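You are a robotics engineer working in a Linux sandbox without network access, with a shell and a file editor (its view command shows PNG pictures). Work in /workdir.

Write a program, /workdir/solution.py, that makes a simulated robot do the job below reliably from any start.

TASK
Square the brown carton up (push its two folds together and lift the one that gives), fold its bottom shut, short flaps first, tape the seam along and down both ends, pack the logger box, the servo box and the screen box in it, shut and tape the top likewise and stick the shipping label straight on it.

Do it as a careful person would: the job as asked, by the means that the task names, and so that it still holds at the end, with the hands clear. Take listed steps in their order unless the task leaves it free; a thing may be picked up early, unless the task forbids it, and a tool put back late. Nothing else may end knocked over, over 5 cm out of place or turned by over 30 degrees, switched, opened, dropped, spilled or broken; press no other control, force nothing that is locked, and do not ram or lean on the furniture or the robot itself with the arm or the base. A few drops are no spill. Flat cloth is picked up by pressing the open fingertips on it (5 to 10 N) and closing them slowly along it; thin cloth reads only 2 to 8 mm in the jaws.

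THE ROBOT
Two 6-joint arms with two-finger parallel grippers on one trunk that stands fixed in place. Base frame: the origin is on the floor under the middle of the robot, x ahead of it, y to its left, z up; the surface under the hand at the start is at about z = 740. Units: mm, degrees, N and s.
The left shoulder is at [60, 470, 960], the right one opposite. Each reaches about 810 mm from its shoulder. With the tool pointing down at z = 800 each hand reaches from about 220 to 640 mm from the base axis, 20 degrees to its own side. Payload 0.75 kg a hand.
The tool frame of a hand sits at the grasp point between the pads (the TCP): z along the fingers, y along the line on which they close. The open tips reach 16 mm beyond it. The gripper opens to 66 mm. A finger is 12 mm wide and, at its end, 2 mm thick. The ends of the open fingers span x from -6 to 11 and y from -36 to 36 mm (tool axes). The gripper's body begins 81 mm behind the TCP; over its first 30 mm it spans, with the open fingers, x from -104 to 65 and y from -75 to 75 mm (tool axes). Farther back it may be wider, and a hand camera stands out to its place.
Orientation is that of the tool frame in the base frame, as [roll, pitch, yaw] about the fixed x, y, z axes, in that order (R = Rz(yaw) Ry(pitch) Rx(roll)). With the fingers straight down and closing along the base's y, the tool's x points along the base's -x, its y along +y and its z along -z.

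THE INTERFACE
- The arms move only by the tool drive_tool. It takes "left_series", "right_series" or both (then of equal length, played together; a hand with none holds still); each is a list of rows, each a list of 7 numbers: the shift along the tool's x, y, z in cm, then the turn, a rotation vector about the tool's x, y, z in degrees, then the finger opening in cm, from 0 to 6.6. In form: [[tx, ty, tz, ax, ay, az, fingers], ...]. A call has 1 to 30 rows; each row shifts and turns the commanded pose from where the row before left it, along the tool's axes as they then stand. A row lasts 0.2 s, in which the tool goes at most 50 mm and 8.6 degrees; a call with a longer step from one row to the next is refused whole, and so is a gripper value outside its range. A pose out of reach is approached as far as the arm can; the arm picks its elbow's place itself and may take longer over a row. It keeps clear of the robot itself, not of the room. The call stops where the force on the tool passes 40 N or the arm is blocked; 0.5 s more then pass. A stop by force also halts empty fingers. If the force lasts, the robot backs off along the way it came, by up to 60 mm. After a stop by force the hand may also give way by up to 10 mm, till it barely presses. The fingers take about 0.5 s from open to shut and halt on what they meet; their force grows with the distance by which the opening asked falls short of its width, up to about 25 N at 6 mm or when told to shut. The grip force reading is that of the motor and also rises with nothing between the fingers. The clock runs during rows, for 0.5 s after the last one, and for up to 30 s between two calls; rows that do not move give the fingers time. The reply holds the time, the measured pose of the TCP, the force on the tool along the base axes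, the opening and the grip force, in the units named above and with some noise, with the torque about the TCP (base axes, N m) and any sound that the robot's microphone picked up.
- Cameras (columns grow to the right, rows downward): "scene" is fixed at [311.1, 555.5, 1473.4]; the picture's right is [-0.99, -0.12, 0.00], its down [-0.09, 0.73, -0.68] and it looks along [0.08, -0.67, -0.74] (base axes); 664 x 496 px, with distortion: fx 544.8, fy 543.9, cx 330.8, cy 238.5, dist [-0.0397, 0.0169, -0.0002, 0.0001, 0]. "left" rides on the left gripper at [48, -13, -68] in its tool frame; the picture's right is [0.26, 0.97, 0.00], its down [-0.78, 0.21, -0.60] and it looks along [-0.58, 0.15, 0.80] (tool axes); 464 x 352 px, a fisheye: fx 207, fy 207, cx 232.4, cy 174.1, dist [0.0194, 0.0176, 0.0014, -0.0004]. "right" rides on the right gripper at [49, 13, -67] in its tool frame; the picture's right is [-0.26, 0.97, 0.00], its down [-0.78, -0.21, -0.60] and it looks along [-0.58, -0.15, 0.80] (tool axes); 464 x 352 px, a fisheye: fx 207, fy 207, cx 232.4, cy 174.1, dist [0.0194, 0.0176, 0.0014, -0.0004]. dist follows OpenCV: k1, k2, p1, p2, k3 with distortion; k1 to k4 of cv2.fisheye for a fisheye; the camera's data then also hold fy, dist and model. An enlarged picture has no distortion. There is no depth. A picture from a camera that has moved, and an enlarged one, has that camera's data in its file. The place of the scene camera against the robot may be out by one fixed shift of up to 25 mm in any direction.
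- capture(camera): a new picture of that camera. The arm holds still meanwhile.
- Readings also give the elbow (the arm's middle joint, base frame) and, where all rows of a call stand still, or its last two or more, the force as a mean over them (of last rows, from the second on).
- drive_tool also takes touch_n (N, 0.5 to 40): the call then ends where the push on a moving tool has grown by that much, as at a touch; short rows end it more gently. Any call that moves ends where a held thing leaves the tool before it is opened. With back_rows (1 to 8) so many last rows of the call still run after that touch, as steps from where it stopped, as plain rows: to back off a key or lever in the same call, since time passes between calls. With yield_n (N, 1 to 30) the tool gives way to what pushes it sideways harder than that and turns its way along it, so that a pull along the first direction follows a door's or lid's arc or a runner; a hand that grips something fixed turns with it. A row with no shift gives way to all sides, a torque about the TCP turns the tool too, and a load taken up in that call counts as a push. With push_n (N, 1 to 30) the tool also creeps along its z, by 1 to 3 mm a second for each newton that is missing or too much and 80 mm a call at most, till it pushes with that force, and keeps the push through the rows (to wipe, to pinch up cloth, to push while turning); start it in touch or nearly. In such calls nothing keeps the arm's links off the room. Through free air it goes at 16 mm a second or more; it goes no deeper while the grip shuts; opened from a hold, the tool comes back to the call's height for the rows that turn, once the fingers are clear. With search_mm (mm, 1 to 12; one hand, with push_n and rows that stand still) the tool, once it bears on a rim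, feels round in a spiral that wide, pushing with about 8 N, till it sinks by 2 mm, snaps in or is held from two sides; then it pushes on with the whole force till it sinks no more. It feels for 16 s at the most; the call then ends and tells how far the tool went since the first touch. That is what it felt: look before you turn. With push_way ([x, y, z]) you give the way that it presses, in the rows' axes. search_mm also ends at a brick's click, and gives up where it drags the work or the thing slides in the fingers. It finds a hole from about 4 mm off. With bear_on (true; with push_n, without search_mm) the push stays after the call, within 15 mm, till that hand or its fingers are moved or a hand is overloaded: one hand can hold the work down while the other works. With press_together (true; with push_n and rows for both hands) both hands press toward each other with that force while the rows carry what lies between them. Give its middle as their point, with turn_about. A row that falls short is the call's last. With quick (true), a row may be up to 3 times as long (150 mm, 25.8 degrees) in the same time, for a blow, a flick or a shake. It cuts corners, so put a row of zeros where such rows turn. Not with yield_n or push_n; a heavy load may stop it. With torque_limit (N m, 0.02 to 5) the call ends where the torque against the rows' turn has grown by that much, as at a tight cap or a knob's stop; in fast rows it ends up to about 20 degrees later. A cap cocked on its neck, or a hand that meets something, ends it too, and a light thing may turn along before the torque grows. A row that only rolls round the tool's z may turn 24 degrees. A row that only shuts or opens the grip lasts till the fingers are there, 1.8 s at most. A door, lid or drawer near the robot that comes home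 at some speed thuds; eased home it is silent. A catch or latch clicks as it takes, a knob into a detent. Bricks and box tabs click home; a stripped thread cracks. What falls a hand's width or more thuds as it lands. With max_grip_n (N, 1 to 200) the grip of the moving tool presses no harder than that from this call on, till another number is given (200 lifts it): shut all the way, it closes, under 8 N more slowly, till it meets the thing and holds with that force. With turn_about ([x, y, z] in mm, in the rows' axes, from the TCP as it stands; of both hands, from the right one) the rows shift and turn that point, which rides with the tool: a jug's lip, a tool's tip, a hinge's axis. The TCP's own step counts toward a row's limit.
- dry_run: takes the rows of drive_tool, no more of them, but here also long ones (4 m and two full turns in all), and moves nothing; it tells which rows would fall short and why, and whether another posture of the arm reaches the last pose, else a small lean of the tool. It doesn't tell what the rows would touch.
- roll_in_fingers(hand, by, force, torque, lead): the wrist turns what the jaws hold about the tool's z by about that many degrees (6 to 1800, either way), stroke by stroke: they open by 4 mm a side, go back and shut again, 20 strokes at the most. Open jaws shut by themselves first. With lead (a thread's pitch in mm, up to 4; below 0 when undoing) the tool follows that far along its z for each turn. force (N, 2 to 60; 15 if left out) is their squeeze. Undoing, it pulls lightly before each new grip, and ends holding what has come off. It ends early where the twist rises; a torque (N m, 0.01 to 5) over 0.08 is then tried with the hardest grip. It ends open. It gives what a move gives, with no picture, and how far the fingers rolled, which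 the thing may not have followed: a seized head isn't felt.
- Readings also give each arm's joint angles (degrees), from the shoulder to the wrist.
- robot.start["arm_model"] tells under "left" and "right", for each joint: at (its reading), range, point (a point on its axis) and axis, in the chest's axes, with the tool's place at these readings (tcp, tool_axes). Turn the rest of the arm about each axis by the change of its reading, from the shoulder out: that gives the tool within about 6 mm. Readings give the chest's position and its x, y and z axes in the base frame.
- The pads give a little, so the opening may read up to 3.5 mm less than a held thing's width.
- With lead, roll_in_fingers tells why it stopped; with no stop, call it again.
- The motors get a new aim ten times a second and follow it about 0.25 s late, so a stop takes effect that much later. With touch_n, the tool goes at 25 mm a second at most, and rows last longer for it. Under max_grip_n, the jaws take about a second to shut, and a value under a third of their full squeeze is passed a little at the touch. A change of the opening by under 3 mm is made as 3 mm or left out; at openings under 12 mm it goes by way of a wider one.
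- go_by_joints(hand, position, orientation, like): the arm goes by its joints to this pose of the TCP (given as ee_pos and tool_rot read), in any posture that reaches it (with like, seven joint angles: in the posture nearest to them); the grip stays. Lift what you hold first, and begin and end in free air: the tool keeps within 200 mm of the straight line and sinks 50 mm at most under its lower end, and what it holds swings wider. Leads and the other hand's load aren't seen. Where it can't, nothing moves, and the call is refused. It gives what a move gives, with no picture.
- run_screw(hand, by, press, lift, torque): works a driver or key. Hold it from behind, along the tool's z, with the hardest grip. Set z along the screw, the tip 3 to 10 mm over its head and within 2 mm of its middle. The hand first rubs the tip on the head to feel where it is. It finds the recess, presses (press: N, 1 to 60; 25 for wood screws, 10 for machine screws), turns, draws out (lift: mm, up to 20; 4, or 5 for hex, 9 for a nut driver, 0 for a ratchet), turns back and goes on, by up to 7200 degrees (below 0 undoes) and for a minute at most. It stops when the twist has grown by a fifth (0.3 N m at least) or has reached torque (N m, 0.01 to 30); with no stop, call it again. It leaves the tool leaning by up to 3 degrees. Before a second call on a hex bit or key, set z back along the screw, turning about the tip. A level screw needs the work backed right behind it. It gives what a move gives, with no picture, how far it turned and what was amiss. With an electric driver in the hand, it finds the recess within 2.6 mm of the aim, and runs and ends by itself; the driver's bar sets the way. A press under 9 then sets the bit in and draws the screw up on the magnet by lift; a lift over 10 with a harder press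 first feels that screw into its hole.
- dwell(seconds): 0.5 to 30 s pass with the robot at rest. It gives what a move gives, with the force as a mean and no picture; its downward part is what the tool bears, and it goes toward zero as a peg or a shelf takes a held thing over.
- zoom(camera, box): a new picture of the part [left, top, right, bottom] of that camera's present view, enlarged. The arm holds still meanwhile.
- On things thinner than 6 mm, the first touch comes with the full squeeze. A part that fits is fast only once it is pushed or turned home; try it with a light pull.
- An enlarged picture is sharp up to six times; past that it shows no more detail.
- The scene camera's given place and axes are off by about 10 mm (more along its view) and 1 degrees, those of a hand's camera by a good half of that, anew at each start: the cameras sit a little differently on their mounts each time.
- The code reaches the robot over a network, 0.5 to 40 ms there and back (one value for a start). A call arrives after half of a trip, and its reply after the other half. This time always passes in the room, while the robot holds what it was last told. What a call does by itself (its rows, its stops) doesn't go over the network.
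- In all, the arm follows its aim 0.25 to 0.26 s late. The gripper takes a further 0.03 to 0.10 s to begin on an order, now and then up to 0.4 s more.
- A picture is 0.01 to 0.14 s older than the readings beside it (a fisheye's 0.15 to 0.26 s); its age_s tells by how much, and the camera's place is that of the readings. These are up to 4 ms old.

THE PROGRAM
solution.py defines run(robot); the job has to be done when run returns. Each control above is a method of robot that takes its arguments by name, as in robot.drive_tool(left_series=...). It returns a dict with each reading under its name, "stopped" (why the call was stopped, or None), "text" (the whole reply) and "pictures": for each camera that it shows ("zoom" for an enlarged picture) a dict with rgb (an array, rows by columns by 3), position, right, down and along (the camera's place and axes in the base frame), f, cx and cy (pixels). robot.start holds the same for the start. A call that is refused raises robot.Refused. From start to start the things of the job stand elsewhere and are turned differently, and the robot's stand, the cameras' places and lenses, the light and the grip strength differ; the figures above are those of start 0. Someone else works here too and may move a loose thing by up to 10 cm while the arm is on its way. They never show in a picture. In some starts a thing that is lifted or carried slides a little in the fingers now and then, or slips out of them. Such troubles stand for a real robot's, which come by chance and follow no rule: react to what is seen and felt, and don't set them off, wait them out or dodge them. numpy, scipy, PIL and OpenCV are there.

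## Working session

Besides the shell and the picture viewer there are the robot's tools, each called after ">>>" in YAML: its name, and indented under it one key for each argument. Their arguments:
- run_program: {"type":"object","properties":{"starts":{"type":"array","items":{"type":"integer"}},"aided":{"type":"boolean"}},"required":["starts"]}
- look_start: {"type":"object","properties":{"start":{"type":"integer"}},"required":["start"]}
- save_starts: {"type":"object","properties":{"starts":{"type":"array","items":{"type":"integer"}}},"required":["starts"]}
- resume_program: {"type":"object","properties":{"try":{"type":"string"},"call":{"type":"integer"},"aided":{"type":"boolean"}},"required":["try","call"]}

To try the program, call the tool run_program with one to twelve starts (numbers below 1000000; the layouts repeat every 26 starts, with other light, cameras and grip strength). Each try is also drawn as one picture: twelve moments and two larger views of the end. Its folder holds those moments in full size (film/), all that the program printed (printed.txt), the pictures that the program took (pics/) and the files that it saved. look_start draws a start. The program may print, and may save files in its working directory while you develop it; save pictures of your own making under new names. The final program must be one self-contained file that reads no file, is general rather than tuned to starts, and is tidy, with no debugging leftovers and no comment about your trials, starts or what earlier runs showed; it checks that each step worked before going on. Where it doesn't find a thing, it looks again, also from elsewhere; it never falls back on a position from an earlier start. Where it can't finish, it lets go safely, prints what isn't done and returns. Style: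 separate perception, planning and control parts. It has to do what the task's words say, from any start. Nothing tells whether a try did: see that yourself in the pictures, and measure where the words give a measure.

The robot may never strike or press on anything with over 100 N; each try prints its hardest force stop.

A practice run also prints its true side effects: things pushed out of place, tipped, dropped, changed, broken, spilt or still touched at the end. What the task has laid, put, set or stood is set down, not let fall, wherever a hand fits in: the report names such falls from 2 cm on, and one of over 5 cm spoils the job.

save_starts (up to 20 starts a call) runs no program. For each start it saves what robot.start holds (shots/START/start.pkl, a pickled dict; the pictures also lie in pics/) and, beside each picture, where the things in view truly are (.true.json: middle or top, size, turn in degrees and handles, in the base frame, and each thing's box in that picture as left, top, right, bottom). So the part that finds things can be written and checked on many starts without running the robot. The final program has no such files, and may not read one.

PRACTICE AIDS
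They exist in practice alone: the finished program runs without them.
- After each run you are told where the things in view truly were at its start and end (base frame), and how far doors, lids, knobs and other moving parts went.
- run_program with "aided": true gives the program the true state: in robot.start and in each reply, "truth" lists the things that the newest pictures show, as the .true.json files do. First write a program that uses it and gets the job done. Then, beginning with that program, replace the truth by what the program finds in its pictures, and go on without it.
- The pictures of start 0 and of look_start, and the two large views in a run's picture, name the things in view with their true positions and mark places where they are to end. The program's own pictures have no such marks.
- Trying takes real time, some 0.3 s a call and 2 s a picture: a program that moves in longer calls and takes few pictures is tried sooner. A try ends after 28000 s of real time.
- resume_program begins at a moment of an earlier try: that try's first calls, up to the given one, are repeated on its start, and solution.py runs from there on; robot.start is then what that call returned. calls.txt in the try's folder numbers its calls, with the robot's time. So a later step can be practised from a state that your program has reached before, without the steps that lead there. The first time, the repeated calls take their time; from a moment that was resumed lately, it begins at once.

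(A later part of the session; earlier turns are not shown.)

View /workdir/tmp/m.png

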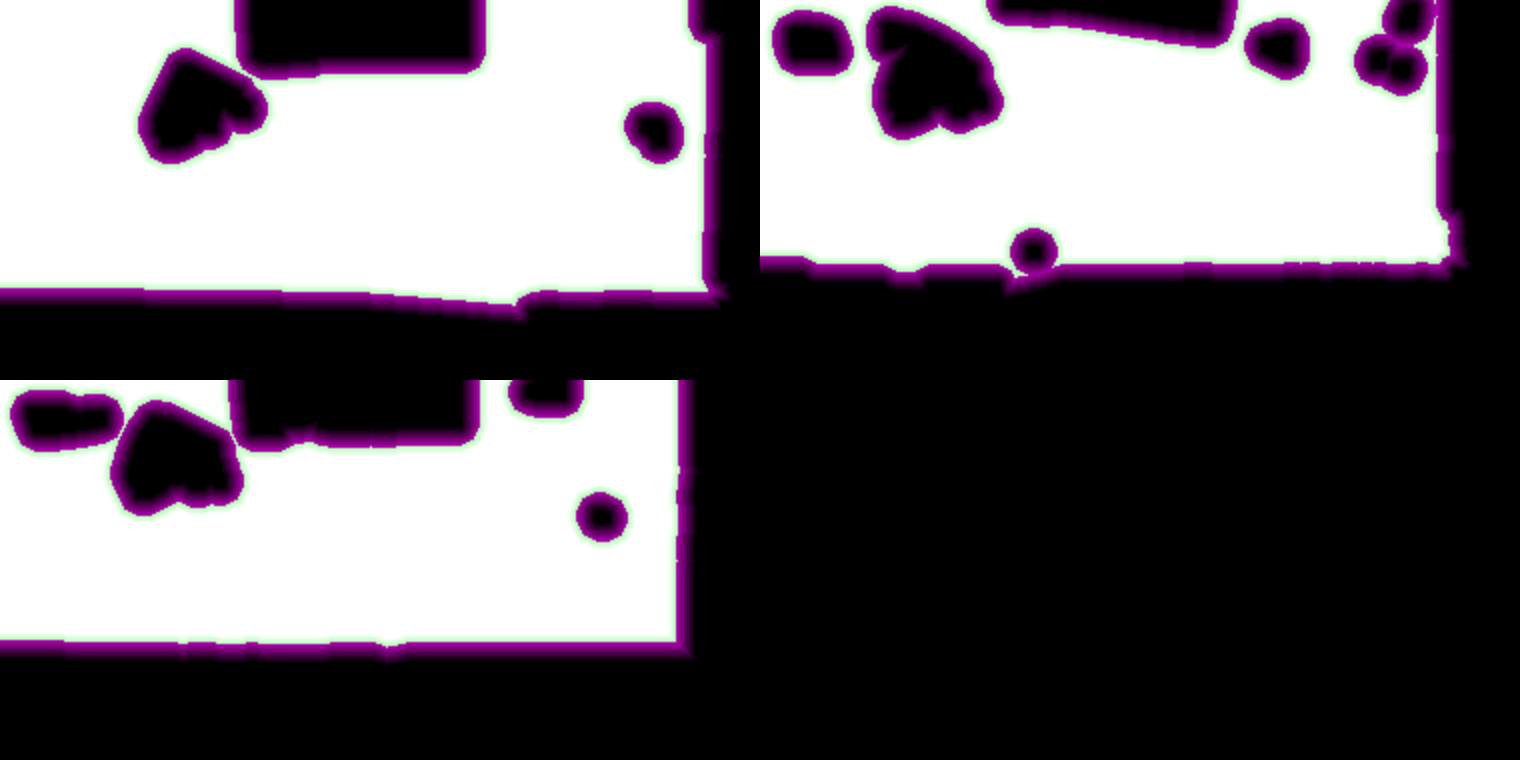

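>>> run_program:
  starts: [0,8,25]
  aided: true

```text
start 0: the program ran to its end; ended at 252 s after 192 calls; force stops 0; side effects: none; picture: runs/095_start0/film.png
truly, at the start (base frame, mm): brown carton middle [324.0, -44.0, 742.0], turned -94.0 degrees; logger box middle [542.0, 143.0, 760.0], turned -27.0 degrees; brown carton inside top [284.0, -41.0, 818.0], turned -94.0 degrees; servo box middle [605.0, -196.0, 757.0], turned 141.0 degrees; screen box middle [520.0, -31.0, 755.0], turned 75.0 degrees; shipping label middle [539.0, -321.0, 815.0], turned -87.0 degrees; brown carton back top flap middle [396.0, -200.0, 751.0], turned to 0.0 degrees (shut 90.0, open 0.0); brown carton back wall middle [312.0, -194.0, 751.0], turned to 178.0 degrees (shut 90.0, open 0.0); brown carton back bottom flap middle [229.0, -187.0, 751.0], turned to 0.0 degrees (shut 90.0, open 0.0); brown carton front top flap middle [407.0, -51.0, 742.0], turned to 0.0 degrees (shut 90.0, open 0.0); label feeder middle [565.0, -320.0, 777.0], turned -87.0 degrees; brown carton left top flap middle [406.0, -15.0, 748.0], turned to 0.0 degrees (shut 90.0, open 0.0); brown carton left wall middle [327.0, -9.0, 748.0], turned to 2.0 degrees (shut 90.0, open 0.0); brown carton front bottom flap middle [240.0, -38.0, 742.0], turned to 0.0 degrees (shut 90.0, open 0.0); brown carton left bottom flap middle [247.0, -3.0, 748.0], turned to 0.0 degrees (shut 90.0, open 0.0); red tape gun middle [458.0, -501.0, 769.0], turned 3.0 degrees
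truly, at the end (base frame, mm): brown carton middle [249.0, 2.0, 861.0], turned -90.0 degrees; logger box middle [542.0, 143.0, 760.0], turned -27.0 degrees; brown carton inside top [326.0, 3.0, 901.0], turned -90.0 degrees; servo box middle [605.0, -196.0, 757.0], turned 141.0 degrees; screen box middle [433.0, -375.0, 755.0], turned 14.0 degrees; shipping label middle [539.0, -321.0, 815.0], turned -87.0 degrees; brown carton right bottom flap middle [327.0, -109.0, 941.0], turned to -0.0 degrees (shut 90.0, open 0.0); brown carton left bottom flap middle [325.0, 114.0, 941.0], turned to 0.0 degrees (shut 90.0, open 0.0); brown carton front bottom flap middle [249.0, 2.0, 945.0], turned to 0.1 degrees (shut 90.0, open 0.0); brown carton right wall middle [327.0, -109.0, 861.0], turned to 89.7 degrees (shut 90.0, open 0.0); brown carton left wall middle [325.0, 114.0, 861.0], turned to 89.7 degrees (shut 90.0, open 0.0); brown carton back bottom flap middle [403.0, 3.0, 945.0], turned to 0.0 degrees (shut 90.0, open 0.0); brown carton right top flap middle [327.0, -109.0, 782.0], turned to -0.0 degrees (shut 90.0, open 0.0); brown carton left top flap middle [325.0, 114.0, 782.0], turned to 0.0 degrees (shut 90.0, open 0.0); brown carton back wall middle [403.0, 3.0, 861.0], turned to 90.3 degrees (shut 90.0, open 0.0); brown carton front top flap middle [250.0, 2.0, 778.0], turned to 0.4 degrees (shut 90.0, open 0.0)
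truly, parts that move: brown carton back top flap turns from 90 (shut) to 0 (open) degrees: 0 at the start, 0 to 0.3 on the way, 0.2 at the end; brown carton back wall turns from 90 (shut) to 0 (open) degrees: 178 at the start, 45 to 178 on the way, 90.3 at the end; brown carton back bottom flap turns from 90 (shut) to 0 (open) degrees: 0 at the start, 0 to 0 on the way, 0 at the end; brown carton front top flap turns from 90 (shut) to 0 (open) degrees: 0 at the start, 0 to 0.4 on the way, 0.4 at the end; brown carton left top flap turns from 90 (shut) to 0 (open) degrees: 0 at the start, 0 to 0 on the way, 0 at the end; brown carton left wall turns from 90 (shut) to 0 (open) degrees: 2 at the start, 2 to 135 on the way, 89.7 at the end; brown carton front bottom flap turns from 90 (shut) to 0 (open) degrees: 0 at the start, 0 to 0.1 on the way, 0.1 at the end; brown carton left bottom flap turns from 90 (shut) to 0 (open) degrees: 0 at the start, 0 to 0 on the way, 0 at the end
ok | 192 calls 252s sim 185s real

start 8: the program ran to its end; ended at 554 s after 459 calls; force stops 0; side effects: none; picture: runs/095_start8/film.png
truly, at the start (base frame, mm): brown carton middle [423.0, -112.0, 742.0], turned -89.0 degrees; logger box middle [317.0, 213.0, 760.0], turned 15.0 degrees; brown carton inside top [384.0, -113.0, 818.0], turned -89.0 degrees; servo box middle [456.0, 180.0, 757.0], turned -87.0 degrees; screen box middle [608.0, 67.0, 755.0], turned -126.0 degrees; shipping label middle [612.0, -223.0, 815.0], turned -118.0 degrees; brown carton left bottom flap middle [343.0, -78.0, 748.0], turned to 0.0 degrees (shut 90.0, open 0.0); brown carton front bottom flap middle [340.0, -114.0, 742.0], turned to 0.0 degrees (shut 90.0, open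 0.0); brown carton left wall middle [423.0, -77.0, 748.0], turned to 2.0 degrees (shut 90.0, open 0.0); brown carton back bottom flap middle [342.0, -263.0, 751.0], turned to 0.0 degrees (shut 90.0, open 0.0); brown carton back wall middle [426.0, -262.0, 751.0], turned to 178.0 degrees (shut 90.0, open 0.0); brown carton left top flap middle [503.0, -76.0, 748.0], turned to 0.0 degrees (shut 90.0, open 0.0); brown carton front top flap middle [507.0, -111.0, 742.0], turned to 0.0 degrees (shut 90.0, open 0.0); brown carton back top flap middle [510.0, -261.0, 751.0], turned to 0.0 degrees (shut 90.0, open 0.0); label feeder middle [635.0, -235.0, 777.0], turned -118.0 degrees
truly, at the end (base frame, mm): brown carton middle [247.0, 2.0, 861.0], turned -92.0 degrees; logger box middle [370.0, 459.0, 760.0], turned 88.0 degrees; brown carton inside top [324.0, -2.0, 901.0], turned -92.0 degrees; servo box middle [488.0, 400.0, 757.0], turned -99.0 degrees; screen box middle [611.0, 65.0, 755.0], turned -126.0 degrees; shipping label middle [612.0, -223.0, 815.0], turned -118.0 degrees; brown carton right bottom flap middle [319.0, -110.0, 941.0], turned to 0.0 degrees (shut 90.0, open 0.0); brown carton left bottom flap middle [328.0, 113.0, 941.0], turned to 0.0 degrees (shut 90.0, open 0.0); brown carton front bottom flap middle [247.0, 2.0, 945.0], turned to 0.0 degrees (shut 90.0, open 0.0); brown carton right wall middle [319.0, -110.0, 861.0], turned to 92.3 degrees (shut 90.0, open 0.0); brown carton left wall middle [328.0, 113.0, 861.0], turned to 92.3 degrees (shut 90.0, open 0.0); brown carton back bottom flap middle [401.0, 2.0, 945.0], turned to 0.0 degrees (shut 90.0, open 0.0); brown carton right top flap middle [319.0, -110.0, 782.0], turned to -0.0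 degrees (shut 90.0, open 0.0); brown carton left top flap middle [328.0, 113.0, 782.0], turned to 0.0 degrees (shut 90.0, open 0.0); brown carton back wall middle [401.0, 2.0, 861.0], turned to 87.7 degrees (shut 90.0, open 0.0); brown carton front top flap middle [247.0, 2.0, 778.0], turned to -0.1 degrees (shut 90.0, open 0.0)
truly, parts that move: brown carton left bottom flap turns from 90 (shut) to 0 (open) degrees: 0 at the start, 0 to 0 on the way, 0 at the end; brown carton front bottom flap turns from 90 (shut) to 0 (open) degrees: 0 at the start, 0 to 0 on the way, 0 at the end; brown carton left wall turns from 90 (shut) to 0 (open) degrees: 2 at the start, 2 to 135 on the way, 92.3 at the end; brown carton back bottom flap turns from 90 (shut) to 0 (open) degrees: 0 at the start, 0 to 0 on the way, 0 at the end; brown carton back wall turns from 90 (shut) to 0 (open) degrees: 178 at the start, 45 to 178 on the way, 87.7 at the end; brown carton left top flap turns from 90 (shut) to 0 (open) degrees: 0 at the start, 0 to 0 on the way, 0 at the end; brown carton front top flap turns from 90 (shut) to 0 (open) degrees: 0 at the start, -0.1 to 0 on the way, -0.1 at the end; brown carton back top flap turns from 90 (shut) to 0 (open) degrees: 0 at the start, 0 to 0.4 on the way, 0.4 at the end
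ok | 459 calls 554s sim 380s real

start 25: the program ran to its end; ended at 328 s after 240 calls; force stops 0; side effects: none; picture: runs/095_start25/film.png
truly, at the start (base frame, mm): logger box middle [417.0, 166.0, 760.0], turned 20.0 degrees; brown carton inside top [357.0, -109.0, 818.0], turned -77.0 degrees; servo box middle [611.0, 165.0, 757.0], turned 10.0 degrees; screen box middle [639.0, -165.0, 755.0], turned -5.0 degrees; shipping label middle [673.0, -308.0, 815.0], turned -95.0 degrees; brown carton left wall middle [388.0, -66.0, 748.0], turned to 2.0 degrees (shut 90.0, open 0.0); brown carton back bottom flap middle [347.0, -265.0, 751.0], turned to 0.0 degrees (shut 90.0, open 0.0); brown carton left bottom flap middle [310.0, -83.0, 748.0], turned to 0.0 degrees (shut 90.0, open 0.0); brown carton left top flap middle [466.0, -48.0, 748.0], turned to 0.0 degrees (shut 90.0, open 0.0); brown carton back wall middle [429.0, -246.0, 751.0], turned to 178.0 degrees (shut 90.0, open 0.0); brown carton front bottom flap middle [314.0, -119.0, 742.0], turned to 0.0 degrees (shut 90.0, open 0.0); brown carton front top flap middle [477.0, -82.0, 742.0], turned to 0.0 degrees (shut 90.0, open 0.0); red tape gun middle [427.0, -425.0, 769.0], turned 12.0 degrees; brown carton back top flap middle [510.0, -228.0, 751.0], turned to 0.0 degrees (shut 90.0, open 0.0)
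truly, at the end (base frame, mm): brown carton middle [244.0, -1.0, 861.0], turned -91.0 degrees; logger box middle [456.0, 427.0, 760.0], turned 84.0 degrees; brown carton inside top [321.0, -2.0, 901.0], turned -91.0 degrees; servo box middle [547.0, 246.0, 757.0], turned 66.0 degrees; screen box middle [543.0, -292.0, 755.0], turned 20.0 degrees; shipping label middle [673.0, -308.0, 815.0], turned -95.0 degrees; brown carton right bottom flap middle [319.0, -113.0, 941.0], turned to -0.1 degrees (shut 90.0, open 0.0); brown carton left bottom flap middle [323.0, 112.0, 941.0], turned to -1.2 degrees (shut 90.0, open 0.0); brown carton front bottom flap middle [244.0, -1.0, 945.0], turned to 0.0 degrees (shut 90.0, open 0.0); brown carton right wall middle [319.0, -113.0, 861.0], turned to 90.8 degrees (shut 90.0, open 0.0); brown carton left wall middle [323.0, 111.0, 861.0], turned to 90.8 degrees (shut 90.0, open 0.0); brown carton back bottom flap middle [398.0, -1.0, 945.0], turned to -1.2 degrees (shut 90.0, open 0.0); brown carton right top flap middle [319.0, -112.0, 782.0], turned to 0.3 degrees (shut 90.0, open 0.0); brown carton left top flap middle [323.0, 111.0, 782.0], turned to -0.0 degrees (shut 90.0, open 0.0); brown carton back wall middle [398.0, -1.0, 861.0], turned to 89.2 degrees (shut 90.0, open 0.0); brown carton front top flap middle [244.0, -1.0, 778.0], turned to 0.4 degrees (shut 90.0, open 0.0)
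truly, parts that move: brown carton left wall turns from 90 (shut) to 0 (open) degrees: 2 at the start, 2 to 135 on the way, 90.8 at the end; brown carton back bottom flap turns from 90 (shut) to 0 (open) degrees: 0 at the start, -1.5 to 0 on the way, -1.2 at the end; brown carton left bottom flap turns from 90 (shut) to 0 (open) degrees: 0 at the start, -1.5 to 0 on the way, -1.2 at the end; brown carton left top flap turns from 90 (shut) to 0 (open) degrees: 0 at the start, 0 to 0 on the way, -0 at the end; brown carton back wall turns from 90 (shut) to 0 (open) degrees: 178 at the start, 45 to 178 on the way, 89.2 at the end; brown carton front bottom flap turns from 90 (shut) to 0 (open) degrees: 0 at the start, -0.3 to 0 on the way, 0 at the end; brown carton front top flap turns from 90 (shut) to 0 (open) degrees: 0 at the start, 0 to 0.4 on the way, 0.4 at the end; brown carton back top flap turns from 90 (shut) to 0 (open) degrees: 0 at the start, 0 to 0 on the way, 0 at the end
ok | 240 calls 328s sim 240s real
```

```bash
cd /workdir; cut -c1-190 runs/095_start0/log.txt | grep -v "enter\|SAVED"; echo; cut -c1-150 runs/095_start8/log.txt | grep -v "enter\|SAVED\|   true\|\] [0-9]* | R"
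```

```text
[0 0s] ===== finding the things
[66 74s] left [-0.4 0.2 -0.1 1.4 -0.6 -4.7 -0.1 1.5 -1.2 -0.3 -0.2] [3.5 -1.5 -12.1 0.1 -0.5 0.0] right [-0.5 0.7 -0.4 0.2 1.1 3.6 0.0 -1.7 0.1 0.1 -0.3] [-0.0 -1.4 -14.2 -0.2 -0.4 0.2]
[66 74s]   see carton [325.2 -47.1 -94.6 2.4] share 0.91 c[318.3 -119.0 746.4] fw[324 -44 744] u-94.5/-0.00 vz-0.00 th2.0 bot - - 0 - top 0 -0 0 -
[66 74s]   see label [538.0 -325.6 3.1] share 0.89 err [-1.0 -4.6 0.1] z815 t0
[66 74s]   see tape gun [456.9 -505.2 3.1] share 0.56 err [-1.1 -4.2 0.1] z769 t0
[66 74s]   see logger box [544.6 141.7 62.8] share 0.76 err [2.6 -1.3 -0.2] z760 t0
[66 74s]   see servo box [605.8 -200.2 50.3] share 0.77 err [0.8 -4.2 -0.7] z757 t0
[66 74s]   see screen box [521.8 -33.9 74.2] share 0.66 err [1.8 -2.9 -0.8] z755 t0
[66 74s] ===== making room
[66 74s] left []
[66 74s] grips [-122.7 0.0 12.9] [0.7 0.0 -0.7] [271.5 0.0 20.0] [0.9 0.0 -0.3]
[74 88s]   see carton [324.3 -45.9 -94.4 2.5] share 0.99 c[318.1 -119.0 746.2] fw[324 -44 744] u-94.4/-0.00 vz0.00 th2.0 bot 0 -0 - 0 top 0 -0 0 0
[82 98s] beside | L [333 84 752] e[-1 1 -1 0 0 -0] F[-2 0 -0] g0 | R [304 -322 760] e[1 1 0 0 -0 -0] F[3 -0 -2] g0
[84 101s] clamped | L [330 76 752] e[-3 -0 -1 0 0 -0] F[2 6 -0] g0 | R [303 -315 760] e[-1 2 0 0 -0 0] F[1 -5 -5] g0
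[85 105s] carried | L [328 201 761] e[-2 -1 0 0 0 -1] F[1 5 -2] g0 | R [328 -190 768] e[-2 2 0 -0 0 0] F[0 -6 -1] g0
[94 115s]   see carton [335.3 77.5 -90.9 2.6] share 0.98 c[332.9 5.5 746.2] fw[333 80 744] u-90.1/-0.00 vz-0.00 th2.0 bot -0 -0 0 0 top - -0 0 0
[94 115s] stage screen box right [430.0 -380.0 755.0] room 40.69 tilt 30.00 z 877.86
[99 122s]   see screen box [521.3 -35.7 74.5] share 0.67 err [1.3 -4.7 -0.5] z755 t0
[106 130s] at box | R [519 -40 768] e[-1 -1 -0 -0 0 -0] F[-5 -4 -2] g66
[107 132s] gap 47.20
[109 138s]   in hand screen box [0.8 3.8 15.5] tilt 0 gap 47.20 
[112 143s] put | R [427 -381 768] e[1 0 0 -0 -0 0] F[1 -2 -2] g47
[116 148s]   see screen box [432.7 -379.9 13.5] share 1.00 err [-0.3 -4.9 -0.5] z755 t0
[116 148s] left []
[116 148s] ===== squaring the carton
[124 158s]   see carton [335.6 78.5 -90.4 2.5] share 0.99 c[332.9 5.5 746.3] fw[333 80 744] u-90.2/-0.00 vz0.00 th2.0 bot -0 -0 0 0 top 0 - 0 0
[129 165s] tip on table -0.44 0.26
[146 180s] pushed -37 | L [339 210 750] e[3 19 2 0 0 4] F[5 16 2] g0 | R [337 -186 758] e[3 -29 -1 -2 0 -3] F[-3 -28 0] g0
[146 180s]    true c[335.4 13.0 746.8] fw[335 88 745] u-89.8/-0.01 vz0.00 th2.0 bot -0 -0 0 0 top -0 - 0 0
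[147 182s] lifted | L [339 210 751] e[3 19 2 0 0 4] F[4 16 3] g0 | R [338 -184 781] e[4 -27 -1 -2 0 -4] F[8 -13 -10] g0
[147 182s]    true c[336.2 14.5 758.4] fw[336 88 745] u-89.6/-0.01 vz0.00 th10.9 bot 0 -0 0 0 top -0 - 0 0
[148 183s] eased | L [341 213 751] e[2 3 2 0 -0 0] F[2 3 -0] g0 | R [343 -179 796] e[4 -7 -3 -0 0 -1] F[-2 -6 -8] g0
[148 183s]    true c[339.3 18.5 766.0] fw[339 91 747] u-89.3/0.02 vz0.00 th13.8 bot 0 -0 0 0 top -0 - 0 0
[149 184s] 30 | R [348 -173 823] e[9 -13 -3 -1 0 -2] F[-0 -10 -7] g0
[149 184s]    true c[342.4 22.4 779.3] fw[341 93 754] u-88.7/0.07 vz-0.02 th15.6 bot 0 -0 0 0 top -0 - 0 0
[150 186s] 43 | R [337 -147 851] e[-2 -7 -2 -0 0 -1] F[0 -5 -7] g0
[150 186s]    true c[336.6 35.0 792.5] fw[337 92 744] u-90.6/-0.00 vz-0.00 th40.4 bot 0 -0 0 0 top 0 - 0 0
[151 187s] 56 | R [338 -120 876] e[-1 -4 3 0 -0 -1] F[2 -3 -3] g0
[151 187s]    true c[337.2 48.8 805.0] fw[337 92 744] u-90.4/0.00 vz-0.00 th54.6 bot 0 -0 0 0 top 0 - 0 0
[152 189s] 69 | R [339 -91 892] e[-0 -4 4 0 -0 -1] F[-8 -12 10] g0
[152 189s]    true c[337.2 63.3 813.7] fw[337 92 744] u-90.2/-0.01 vz0.00 th67.7 bot 0 -0 0 0 top 0 - 0 0
[153 190s] 82 | R [340 -57 903] e[-0 -1 6 1 -0 -1] F[-7 -9 8] g0
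[153 190s]    true c[336.9 80.5 818.9] fw[337 92 745] u-90.1/-0.01 vz0.00 th81.7 bot 0 -0 0 0 top 0 - 0 0
[154 192s] 95 | R [339 -23 905] e[-1 1 7 1 -0 -1] F[-5 -8 7] g0
[154 192s]    true c[336.9 96.9 820.1] fw[337 92 745] u-90.1/-0.02 vz0.00 th94.6 bot 0 -0 0 0 top 0 - 0 0
[154 192s] upright | L [342 215 751] e[3 5 2 0 -0 1] F[2 3 -1] g0 | R [339 -23 905] e[-1 1 7 1 -0 -1] F[-5 -8 7] g0
[154 192s]    true c[336.9 96.9 820.1] fw[337 92 745] u-90.1/-0.02 vz0.00 th94.6 bot 0 -0 0 0 top 0 - 0 0
[156 196s] 108 | R [339 11 900] e[-1 1 7 1 -0 -1] F[-6 -8 6] g0
[156 196s]    true c[336.7 113.1 815.5] fw[337 92 744] u-89.8/0.00 vz-0.00 th106.5 bot 0 -0 0 0 top 0 - 0 0
[157 197s] 120 | R [339 39 890] e[-1 1 8 1 -1 -1] F[-5 -8 5] g0
[157 197s]    true c[336.6 126.8 810.0] fw[337 92 744] u-89.8/0.00 vz0.00 th117.8 bot 0 -0 0 0 top 0 - 0 0
[158 198s] 130 | R [331 65 875] e[-9 6 6 1 -0 0] F[-8 -10 4] g0
[158 198s]    true c[336.6 139.4 801.5] fw[337 92 744] u-89.8/0.00 vz-0.00 th129.4 bot 0 -0 0 0 top 0 - 0 0
[159 200s] 138 | R [345 77 865] e[4 2 10 1 -0 -0] F[-8 -13 8] g0
[159 200s]    true c[336.6 144.8 796.5] fw[337 92 744] u-89.8/0.00 vz-0.00 th135.0 bot 0 -0 0 0 top 0 - 0 0
[167 212s]   see carton [337.4 89.1 -90.2 81.9] share 0.75 c[336.7 79.2 817.8] fw[337 91 744] u-89.8/0.00 vz-0.00 th81.2 bot 0 -0 0 0 top - -0 0 0
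[167 212s] ===== standing the carton up
[179 232s] clamped | L [336 209 844] e[0 -0 0 0 0 -0] F[2 11 -4] g66 | R [340 -54 842] e[5 -2 -2 0 0 -1] F[0 -9 -2] g66
[180 236s] up | L [353 133 891] e[2 2 -1 0 0 0] F[-0 10 -1] g66 | R [353 -130 891] e[2 1 -1 0 0 -0] F[-0 -9 -1] g66
[192 252s]   see carton [327.9 0.5 0.2 89.5 -3.7 -0.3 -1.3 -0.6] share 0.85 c[326.0 2.5 861.4] fw[251 2 861] u-89.4/0.00 vz-1.00 th89.7 bot 0 -0 0 0 top 0 -0 - 0

[0 0s] ===== finding the things
[66 77s] left [0.4 0.1 -0.3 -1.7 0.5 0.0 1.1 -1.9 1.3 0.3 0.1] [-2.7 -3.4 3.5 -0.2 -0.0 0.1] right [1.5 0.4 -0.1 -4.8 -0.7 -3.8 -1.1 1.9 0.0 -0.2 -0.3
[66 77s]   see carton [424.8 -113.4 -89.1 2.6] share 0.94 c[424.4 -187.0 746.3] fw[423 -112 744] u-89.1/-0.00 vz0.00 th2.0 bot 0 -0 0 0 top - - 0 -
[66 77s]   see label [613.2 -223.7 -27.7] share 0.81 err [1.2 -0.7 0.3] z815 t0
[66 77s]   see tape gun [573.2 -477.3 1.7] share 0.55 err [1.2 -1.3 0.7] z769 t0
[66 77s]   see logger box [317.9 213.4 105.1] share 0.68 err [0.9 0.4 0.1] z760 t0
[66 77s]   see servo box [457.1 181.3 3.2] share 0.62 err [1.1 1.3 0.2] z757 t0
[66 77s]   see screen box [610.5 67.8 53.6] share 0.72 err [2.5 0.8 -0.4] z755 t0
[66 77s] ===== making room
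[66 77s] stage logger box left [370.0 460.0 760.0] room 47.99 tilt 0.00 z 825.00
[69 85s]   see logger box [317.1 212.5 105.0] share 1.00 err [0.1 -0.5 -0.0] z760 t0
[72 89s] at box | L [318 212 780] e[1 -0 -0 0 0 0] F[-3 3 -2] g66
[73 91s] gap 52.80
[74 95s]   in hand logger box [0.9 -0.9 20.4] tilt 0 gap 52.80 
[77 99s] put | L [370 460 780] e[0 -0 0 0 0 0] F[0 0 -3] g53
[81 104s]   see logger box [369.8 459.7 -2.0] share 1.00 err [-0.2 0.7 -0.0] z760 t0
[81 104s] stage servo box left [490.0 400.0 757.0] room 59.45 tilt 0.00 z 819.00
[85 108s]   see servo box [457.8 180.4 2.8] share 0.96 err [1.8 0.4 -0.2] z757 t0
[89 113s] at box | L [458 181 773] e[-0 0 -1 0 0 0] F[-6 4 -2] g64
[90 115s] gap 46.70
[91 119s]   in hand servo box [0.8 -0.6 16.2] tilt 0 gap 46.70 
[93 122s] put | L [489 401 774] e[-1 1 -0 0 0 0] F[-6 1 -2] g47
[97 126s]   see servo box [489.3 401.0 -9.7] share 0.63 err [1.3 1.0 -0.7] z757 t0
[97 126s] left []
[97 126s] grips [-122.7 0.0 12.9] [0.7 0.0 -0.7] [271.5 0.0 20.0] [0.9 0.0 -0.3]
[106 137s]   see carton [424.3 -112.8 -88.8 2.5] share 0.93 c[424.5 -187.1 746.2] fw[423 -112 744] u-89.1/-0.00 vz-0.00 th2.0 bot 0 -0 0 0 top - -0 0 
[114 148s] beside | L [420 17 752] e[-2 1 -1 0 0 -0] F[-4 3 0] g0 | R [428 -391 759] e[-2 -0 -1 -0 0 -0] F[-4 1 -2] g0
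[116 151s] clamped | L [420 10 753] e[-2 -0 -0 0 0 -0] F[6 2 0] g0 | R [428 -383 760] e[-2 2 -0 0 0 1] F[6 -8 -2] g0
[117 156s] carried | L [324 201 758] e[-6 -2 -3 0 0 -1] F[1 4 -6] g0 | R [327 -190 769] e[-3 2 1 0 0 0] F[-2 -7 -1] g0
[126 166s]   see carton [331.9 77.4 -91.2 2.6] share 0.98 c[330.4 3.3 746.2] fw[332 78 744] u-91.2/-0.00 vz-0.00 th2.0 bot -0 -0 0 0 top - -0 0 0
[126 166s] drag screen box left [-80.7 59.0 0.0] tilt 40.00
[131 173s]   see screen box [609.5 67.9 53.4] share 1.00 err [1.5 0.9 -0.6] z755 t0
[136 179s] pressed | L [603 72 788] e[1 -2 0 -0 0 -0] F[4 -3 1] g20
[137 183s] dragged | L [517 137 777] e[-4 4 -11 1 1 0] F[1 0 -2] g20
[161 205s]   see screen box [610.1 67.3 53.6] share 0.83 err [1.1 0.3 -0.4] z755 t0
[161 205s] drag screen box left [-80.7 59.1 0.0] tilt 40.00
[164 209s]   see screen box [609.6 67.9 53.5] share 1.00 err [0.6 0.9 -0.5] z755 t0
[166 212s] pressed | L [603 73 788] e[1 -0 0 -0 -0 -0] F[3 -2 3] g20
[167 216s] dragged | L [515 137 775] e[-6 4 -13 1 2 -0] F[-2 1 -3] g20
[191 238s]   see screen box [611.0 66.9 53.7] share 0.82 err [2.0 -0.1 -0.3] z755 t0
[191 238s] drag screen box left [-80.7 59.0 0.0] tilt 40.00
[194 242s]   see screen box [610.0 67.3 53.4] share 1.00 err [1.0 0.3 -0.6] z755 t0
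[199 248s] pressed | L [604 73 788] e[1 0 0 0 0 0] F[-5 4 5] g20
[200 252s] dragged | L [516 138 774] e[-6 6 -14 1 2 0] F[0 1 0] g20
[224 274s]   see screen box [610.7 66.3 53.7] share 0.83 err [0.7 0.3 -0.3] z755 t0
[224 274s] drag screen box left [-80.7 59.1 0.0] tilt 40.00
[227 278s]   see screen box [610.7 67.1 53.6] share 1.00 err [0.7 1.1 -0.4] z755 t0
[232 284s] pressed | L [603 72 788] e[1 -0 0 -0 -0 -0] F[0 -1 0] g20
[233 288s] dragged | L [516 135 777] e[-6 4 -10 1 1 -1] F[-0 -1 -3] g20
[257 310s]   see screen box [611.3 65.9 53.8] share 0.81 err [1.3 -0.1 -0.2] z755 t0
[257 310s] drag screen box left [-80.7 59.1 0.0] tilt 40.00
[260 314s]   see screen box [611.1 66.5 53.6] share 1.00 err [1.1 0.5 -0.4] z755 t0
[262 317s] pressed | L [605 71 788] e[2 -1 0 -0 -0 0] F[6 -6 3] g20
[263 320s] dragged | L [517 136 774] e[-6 5 -14 1 2 0] F[1 0 -4] g20
[287 342s]   see screen box [611.7 66.1 53.8] share 0.81 err [1.7 0.1 -0.2] z755 t0
[287 342s] drag screen box left [-80.7 59.1 0.0] tilt 40.00
[290 346s]   see screen box [611.4 66.2 53.5] share 1.00 err [1.4 0.2 -0.5] z755 t0
[294 352s] pressed | L [604 71 788] e[1 -1 0 0 0 -0] F[-2 1 3] g20
[295 355s] dragged | L [517 136 775] e[-6 5 -13 1 1 -0] F[0 0 -5] g20
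[319 378s]   see screen box [612.0 65.7 53.7] share 0.83 err [1.0 -0.3 -0.3] z755 t0
[319 378s] drag screen box left [-80.7 59.1 0.0] tilt 40.00
[322 382s]   see screen box [611.4 66.0 53.6] share 0.92 err [0.4 -0.0 -0.4] z755 t0
[327 388s] pressed | L [605 71 788] e[2 -0 -0 -0 -0 0] F[6 -5 4] g20
[328 391s] dragged | L [519 136 775] e[-4 5 -13 1 1 1] F[-0 2 -2] g20
[352 414s]   see screen box [612.4 65.7 53.4] share 0.85 err [1.4 0.7 -0.6] z755 t0
[352 414s] drag screen box left [-80.7 59.1 0.0] tilt 40.00
[355 418s]   see screen box [612.1 65.8 53.4] share 1.00 err [1.1 0.8 -0.6] z755 t0
[360 424s] pressed | L [604 70 788] e[0 -2 0 -0 -0 -0] F[3 -2 2] g20
[361 428s] dragged | L [518 134 777] e[-6 4 -10 1 1 -0] F[2 -0 -3] g20
[385 450s]   see screen box [612.6 65.3 53.5] share 0.84 err [1.6 0.3 -0.5] z755 t0
[385 450s] ===== squaring the carton
[392 458s]   see carton [334.6 77.4 -91.2 2.6] share 0.88 c[330.4 3.2 746.3] fw[332 78 744] u-91.3/-0.00 vz0.00 th2.0 bot -0 -0 0 0 top -0 - 0 0
[397 466s] tip on table 1.16 0.28
[416 482s] pushed -43 | L [340 208 752] e[3 20 3 0 -0 4] F[3 19 7] g0 | R [331 -187 757] e[2 -35 -2 -3 1 -5] F[-5 -32 -1] g0
[417 485s] lifted | L [340 207 752] e[3 20 3 0 -0 4] F[3 19 7] g0 | R [333 -184 783] e[3 -32 0 -2 -0 -5] F[5 -22 -8] g0
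[418 487s] eased | L [340 209 752] e[0 2 2 0 0 0] F[1 0 -3] g0 | R [340 -180 797] e[6 -7 -3 -0 0 -1] F[-2 -7 -7] g0
[424 495s] upright | L [340 210 753] e[0 3 2 0 0 0] F[2 1 -3] g0 | R [330 -22 904] e[-8 2 7 1 -0 -1] F[-5 -7 7] g0
[437 516s]   see carton [335.3 87.2 -90.5 81.3] share 0.91 c[335.8 76.8 817.8] fw[336 88 744] u-90.5/-0.00 vz-0.00 th81.7 bot 0 0 0 0 top - -0 0 0
[437 516s] ===== standing the carton up
[446 532s] clamped | L [335 207 844] e[0 0 0 -0 -0 -0] F[-1 7 -1] g66 | R [333 -54 845] e[0 0 0 -0 0 -0] F[3 -6 -4] g66
[447 537s] up | L [355 133 891] e[3 2 -1 0 -0 0] F[2 9 -0] g66 | R [348 -128 891] e[-3 2 -1 -0 0 1] F[-0 -10 -3] g66
[459 554s]   see carton [324.6 0.5 -2.5 92.6 -3.6 -0.4 -1.4 -0.4] share 0.81 c[323.7 1.7 861.4] fw[249 2 861] u-92.3/0.00 vz-1.00 th92.3 bot 0 0 0 0 t
```

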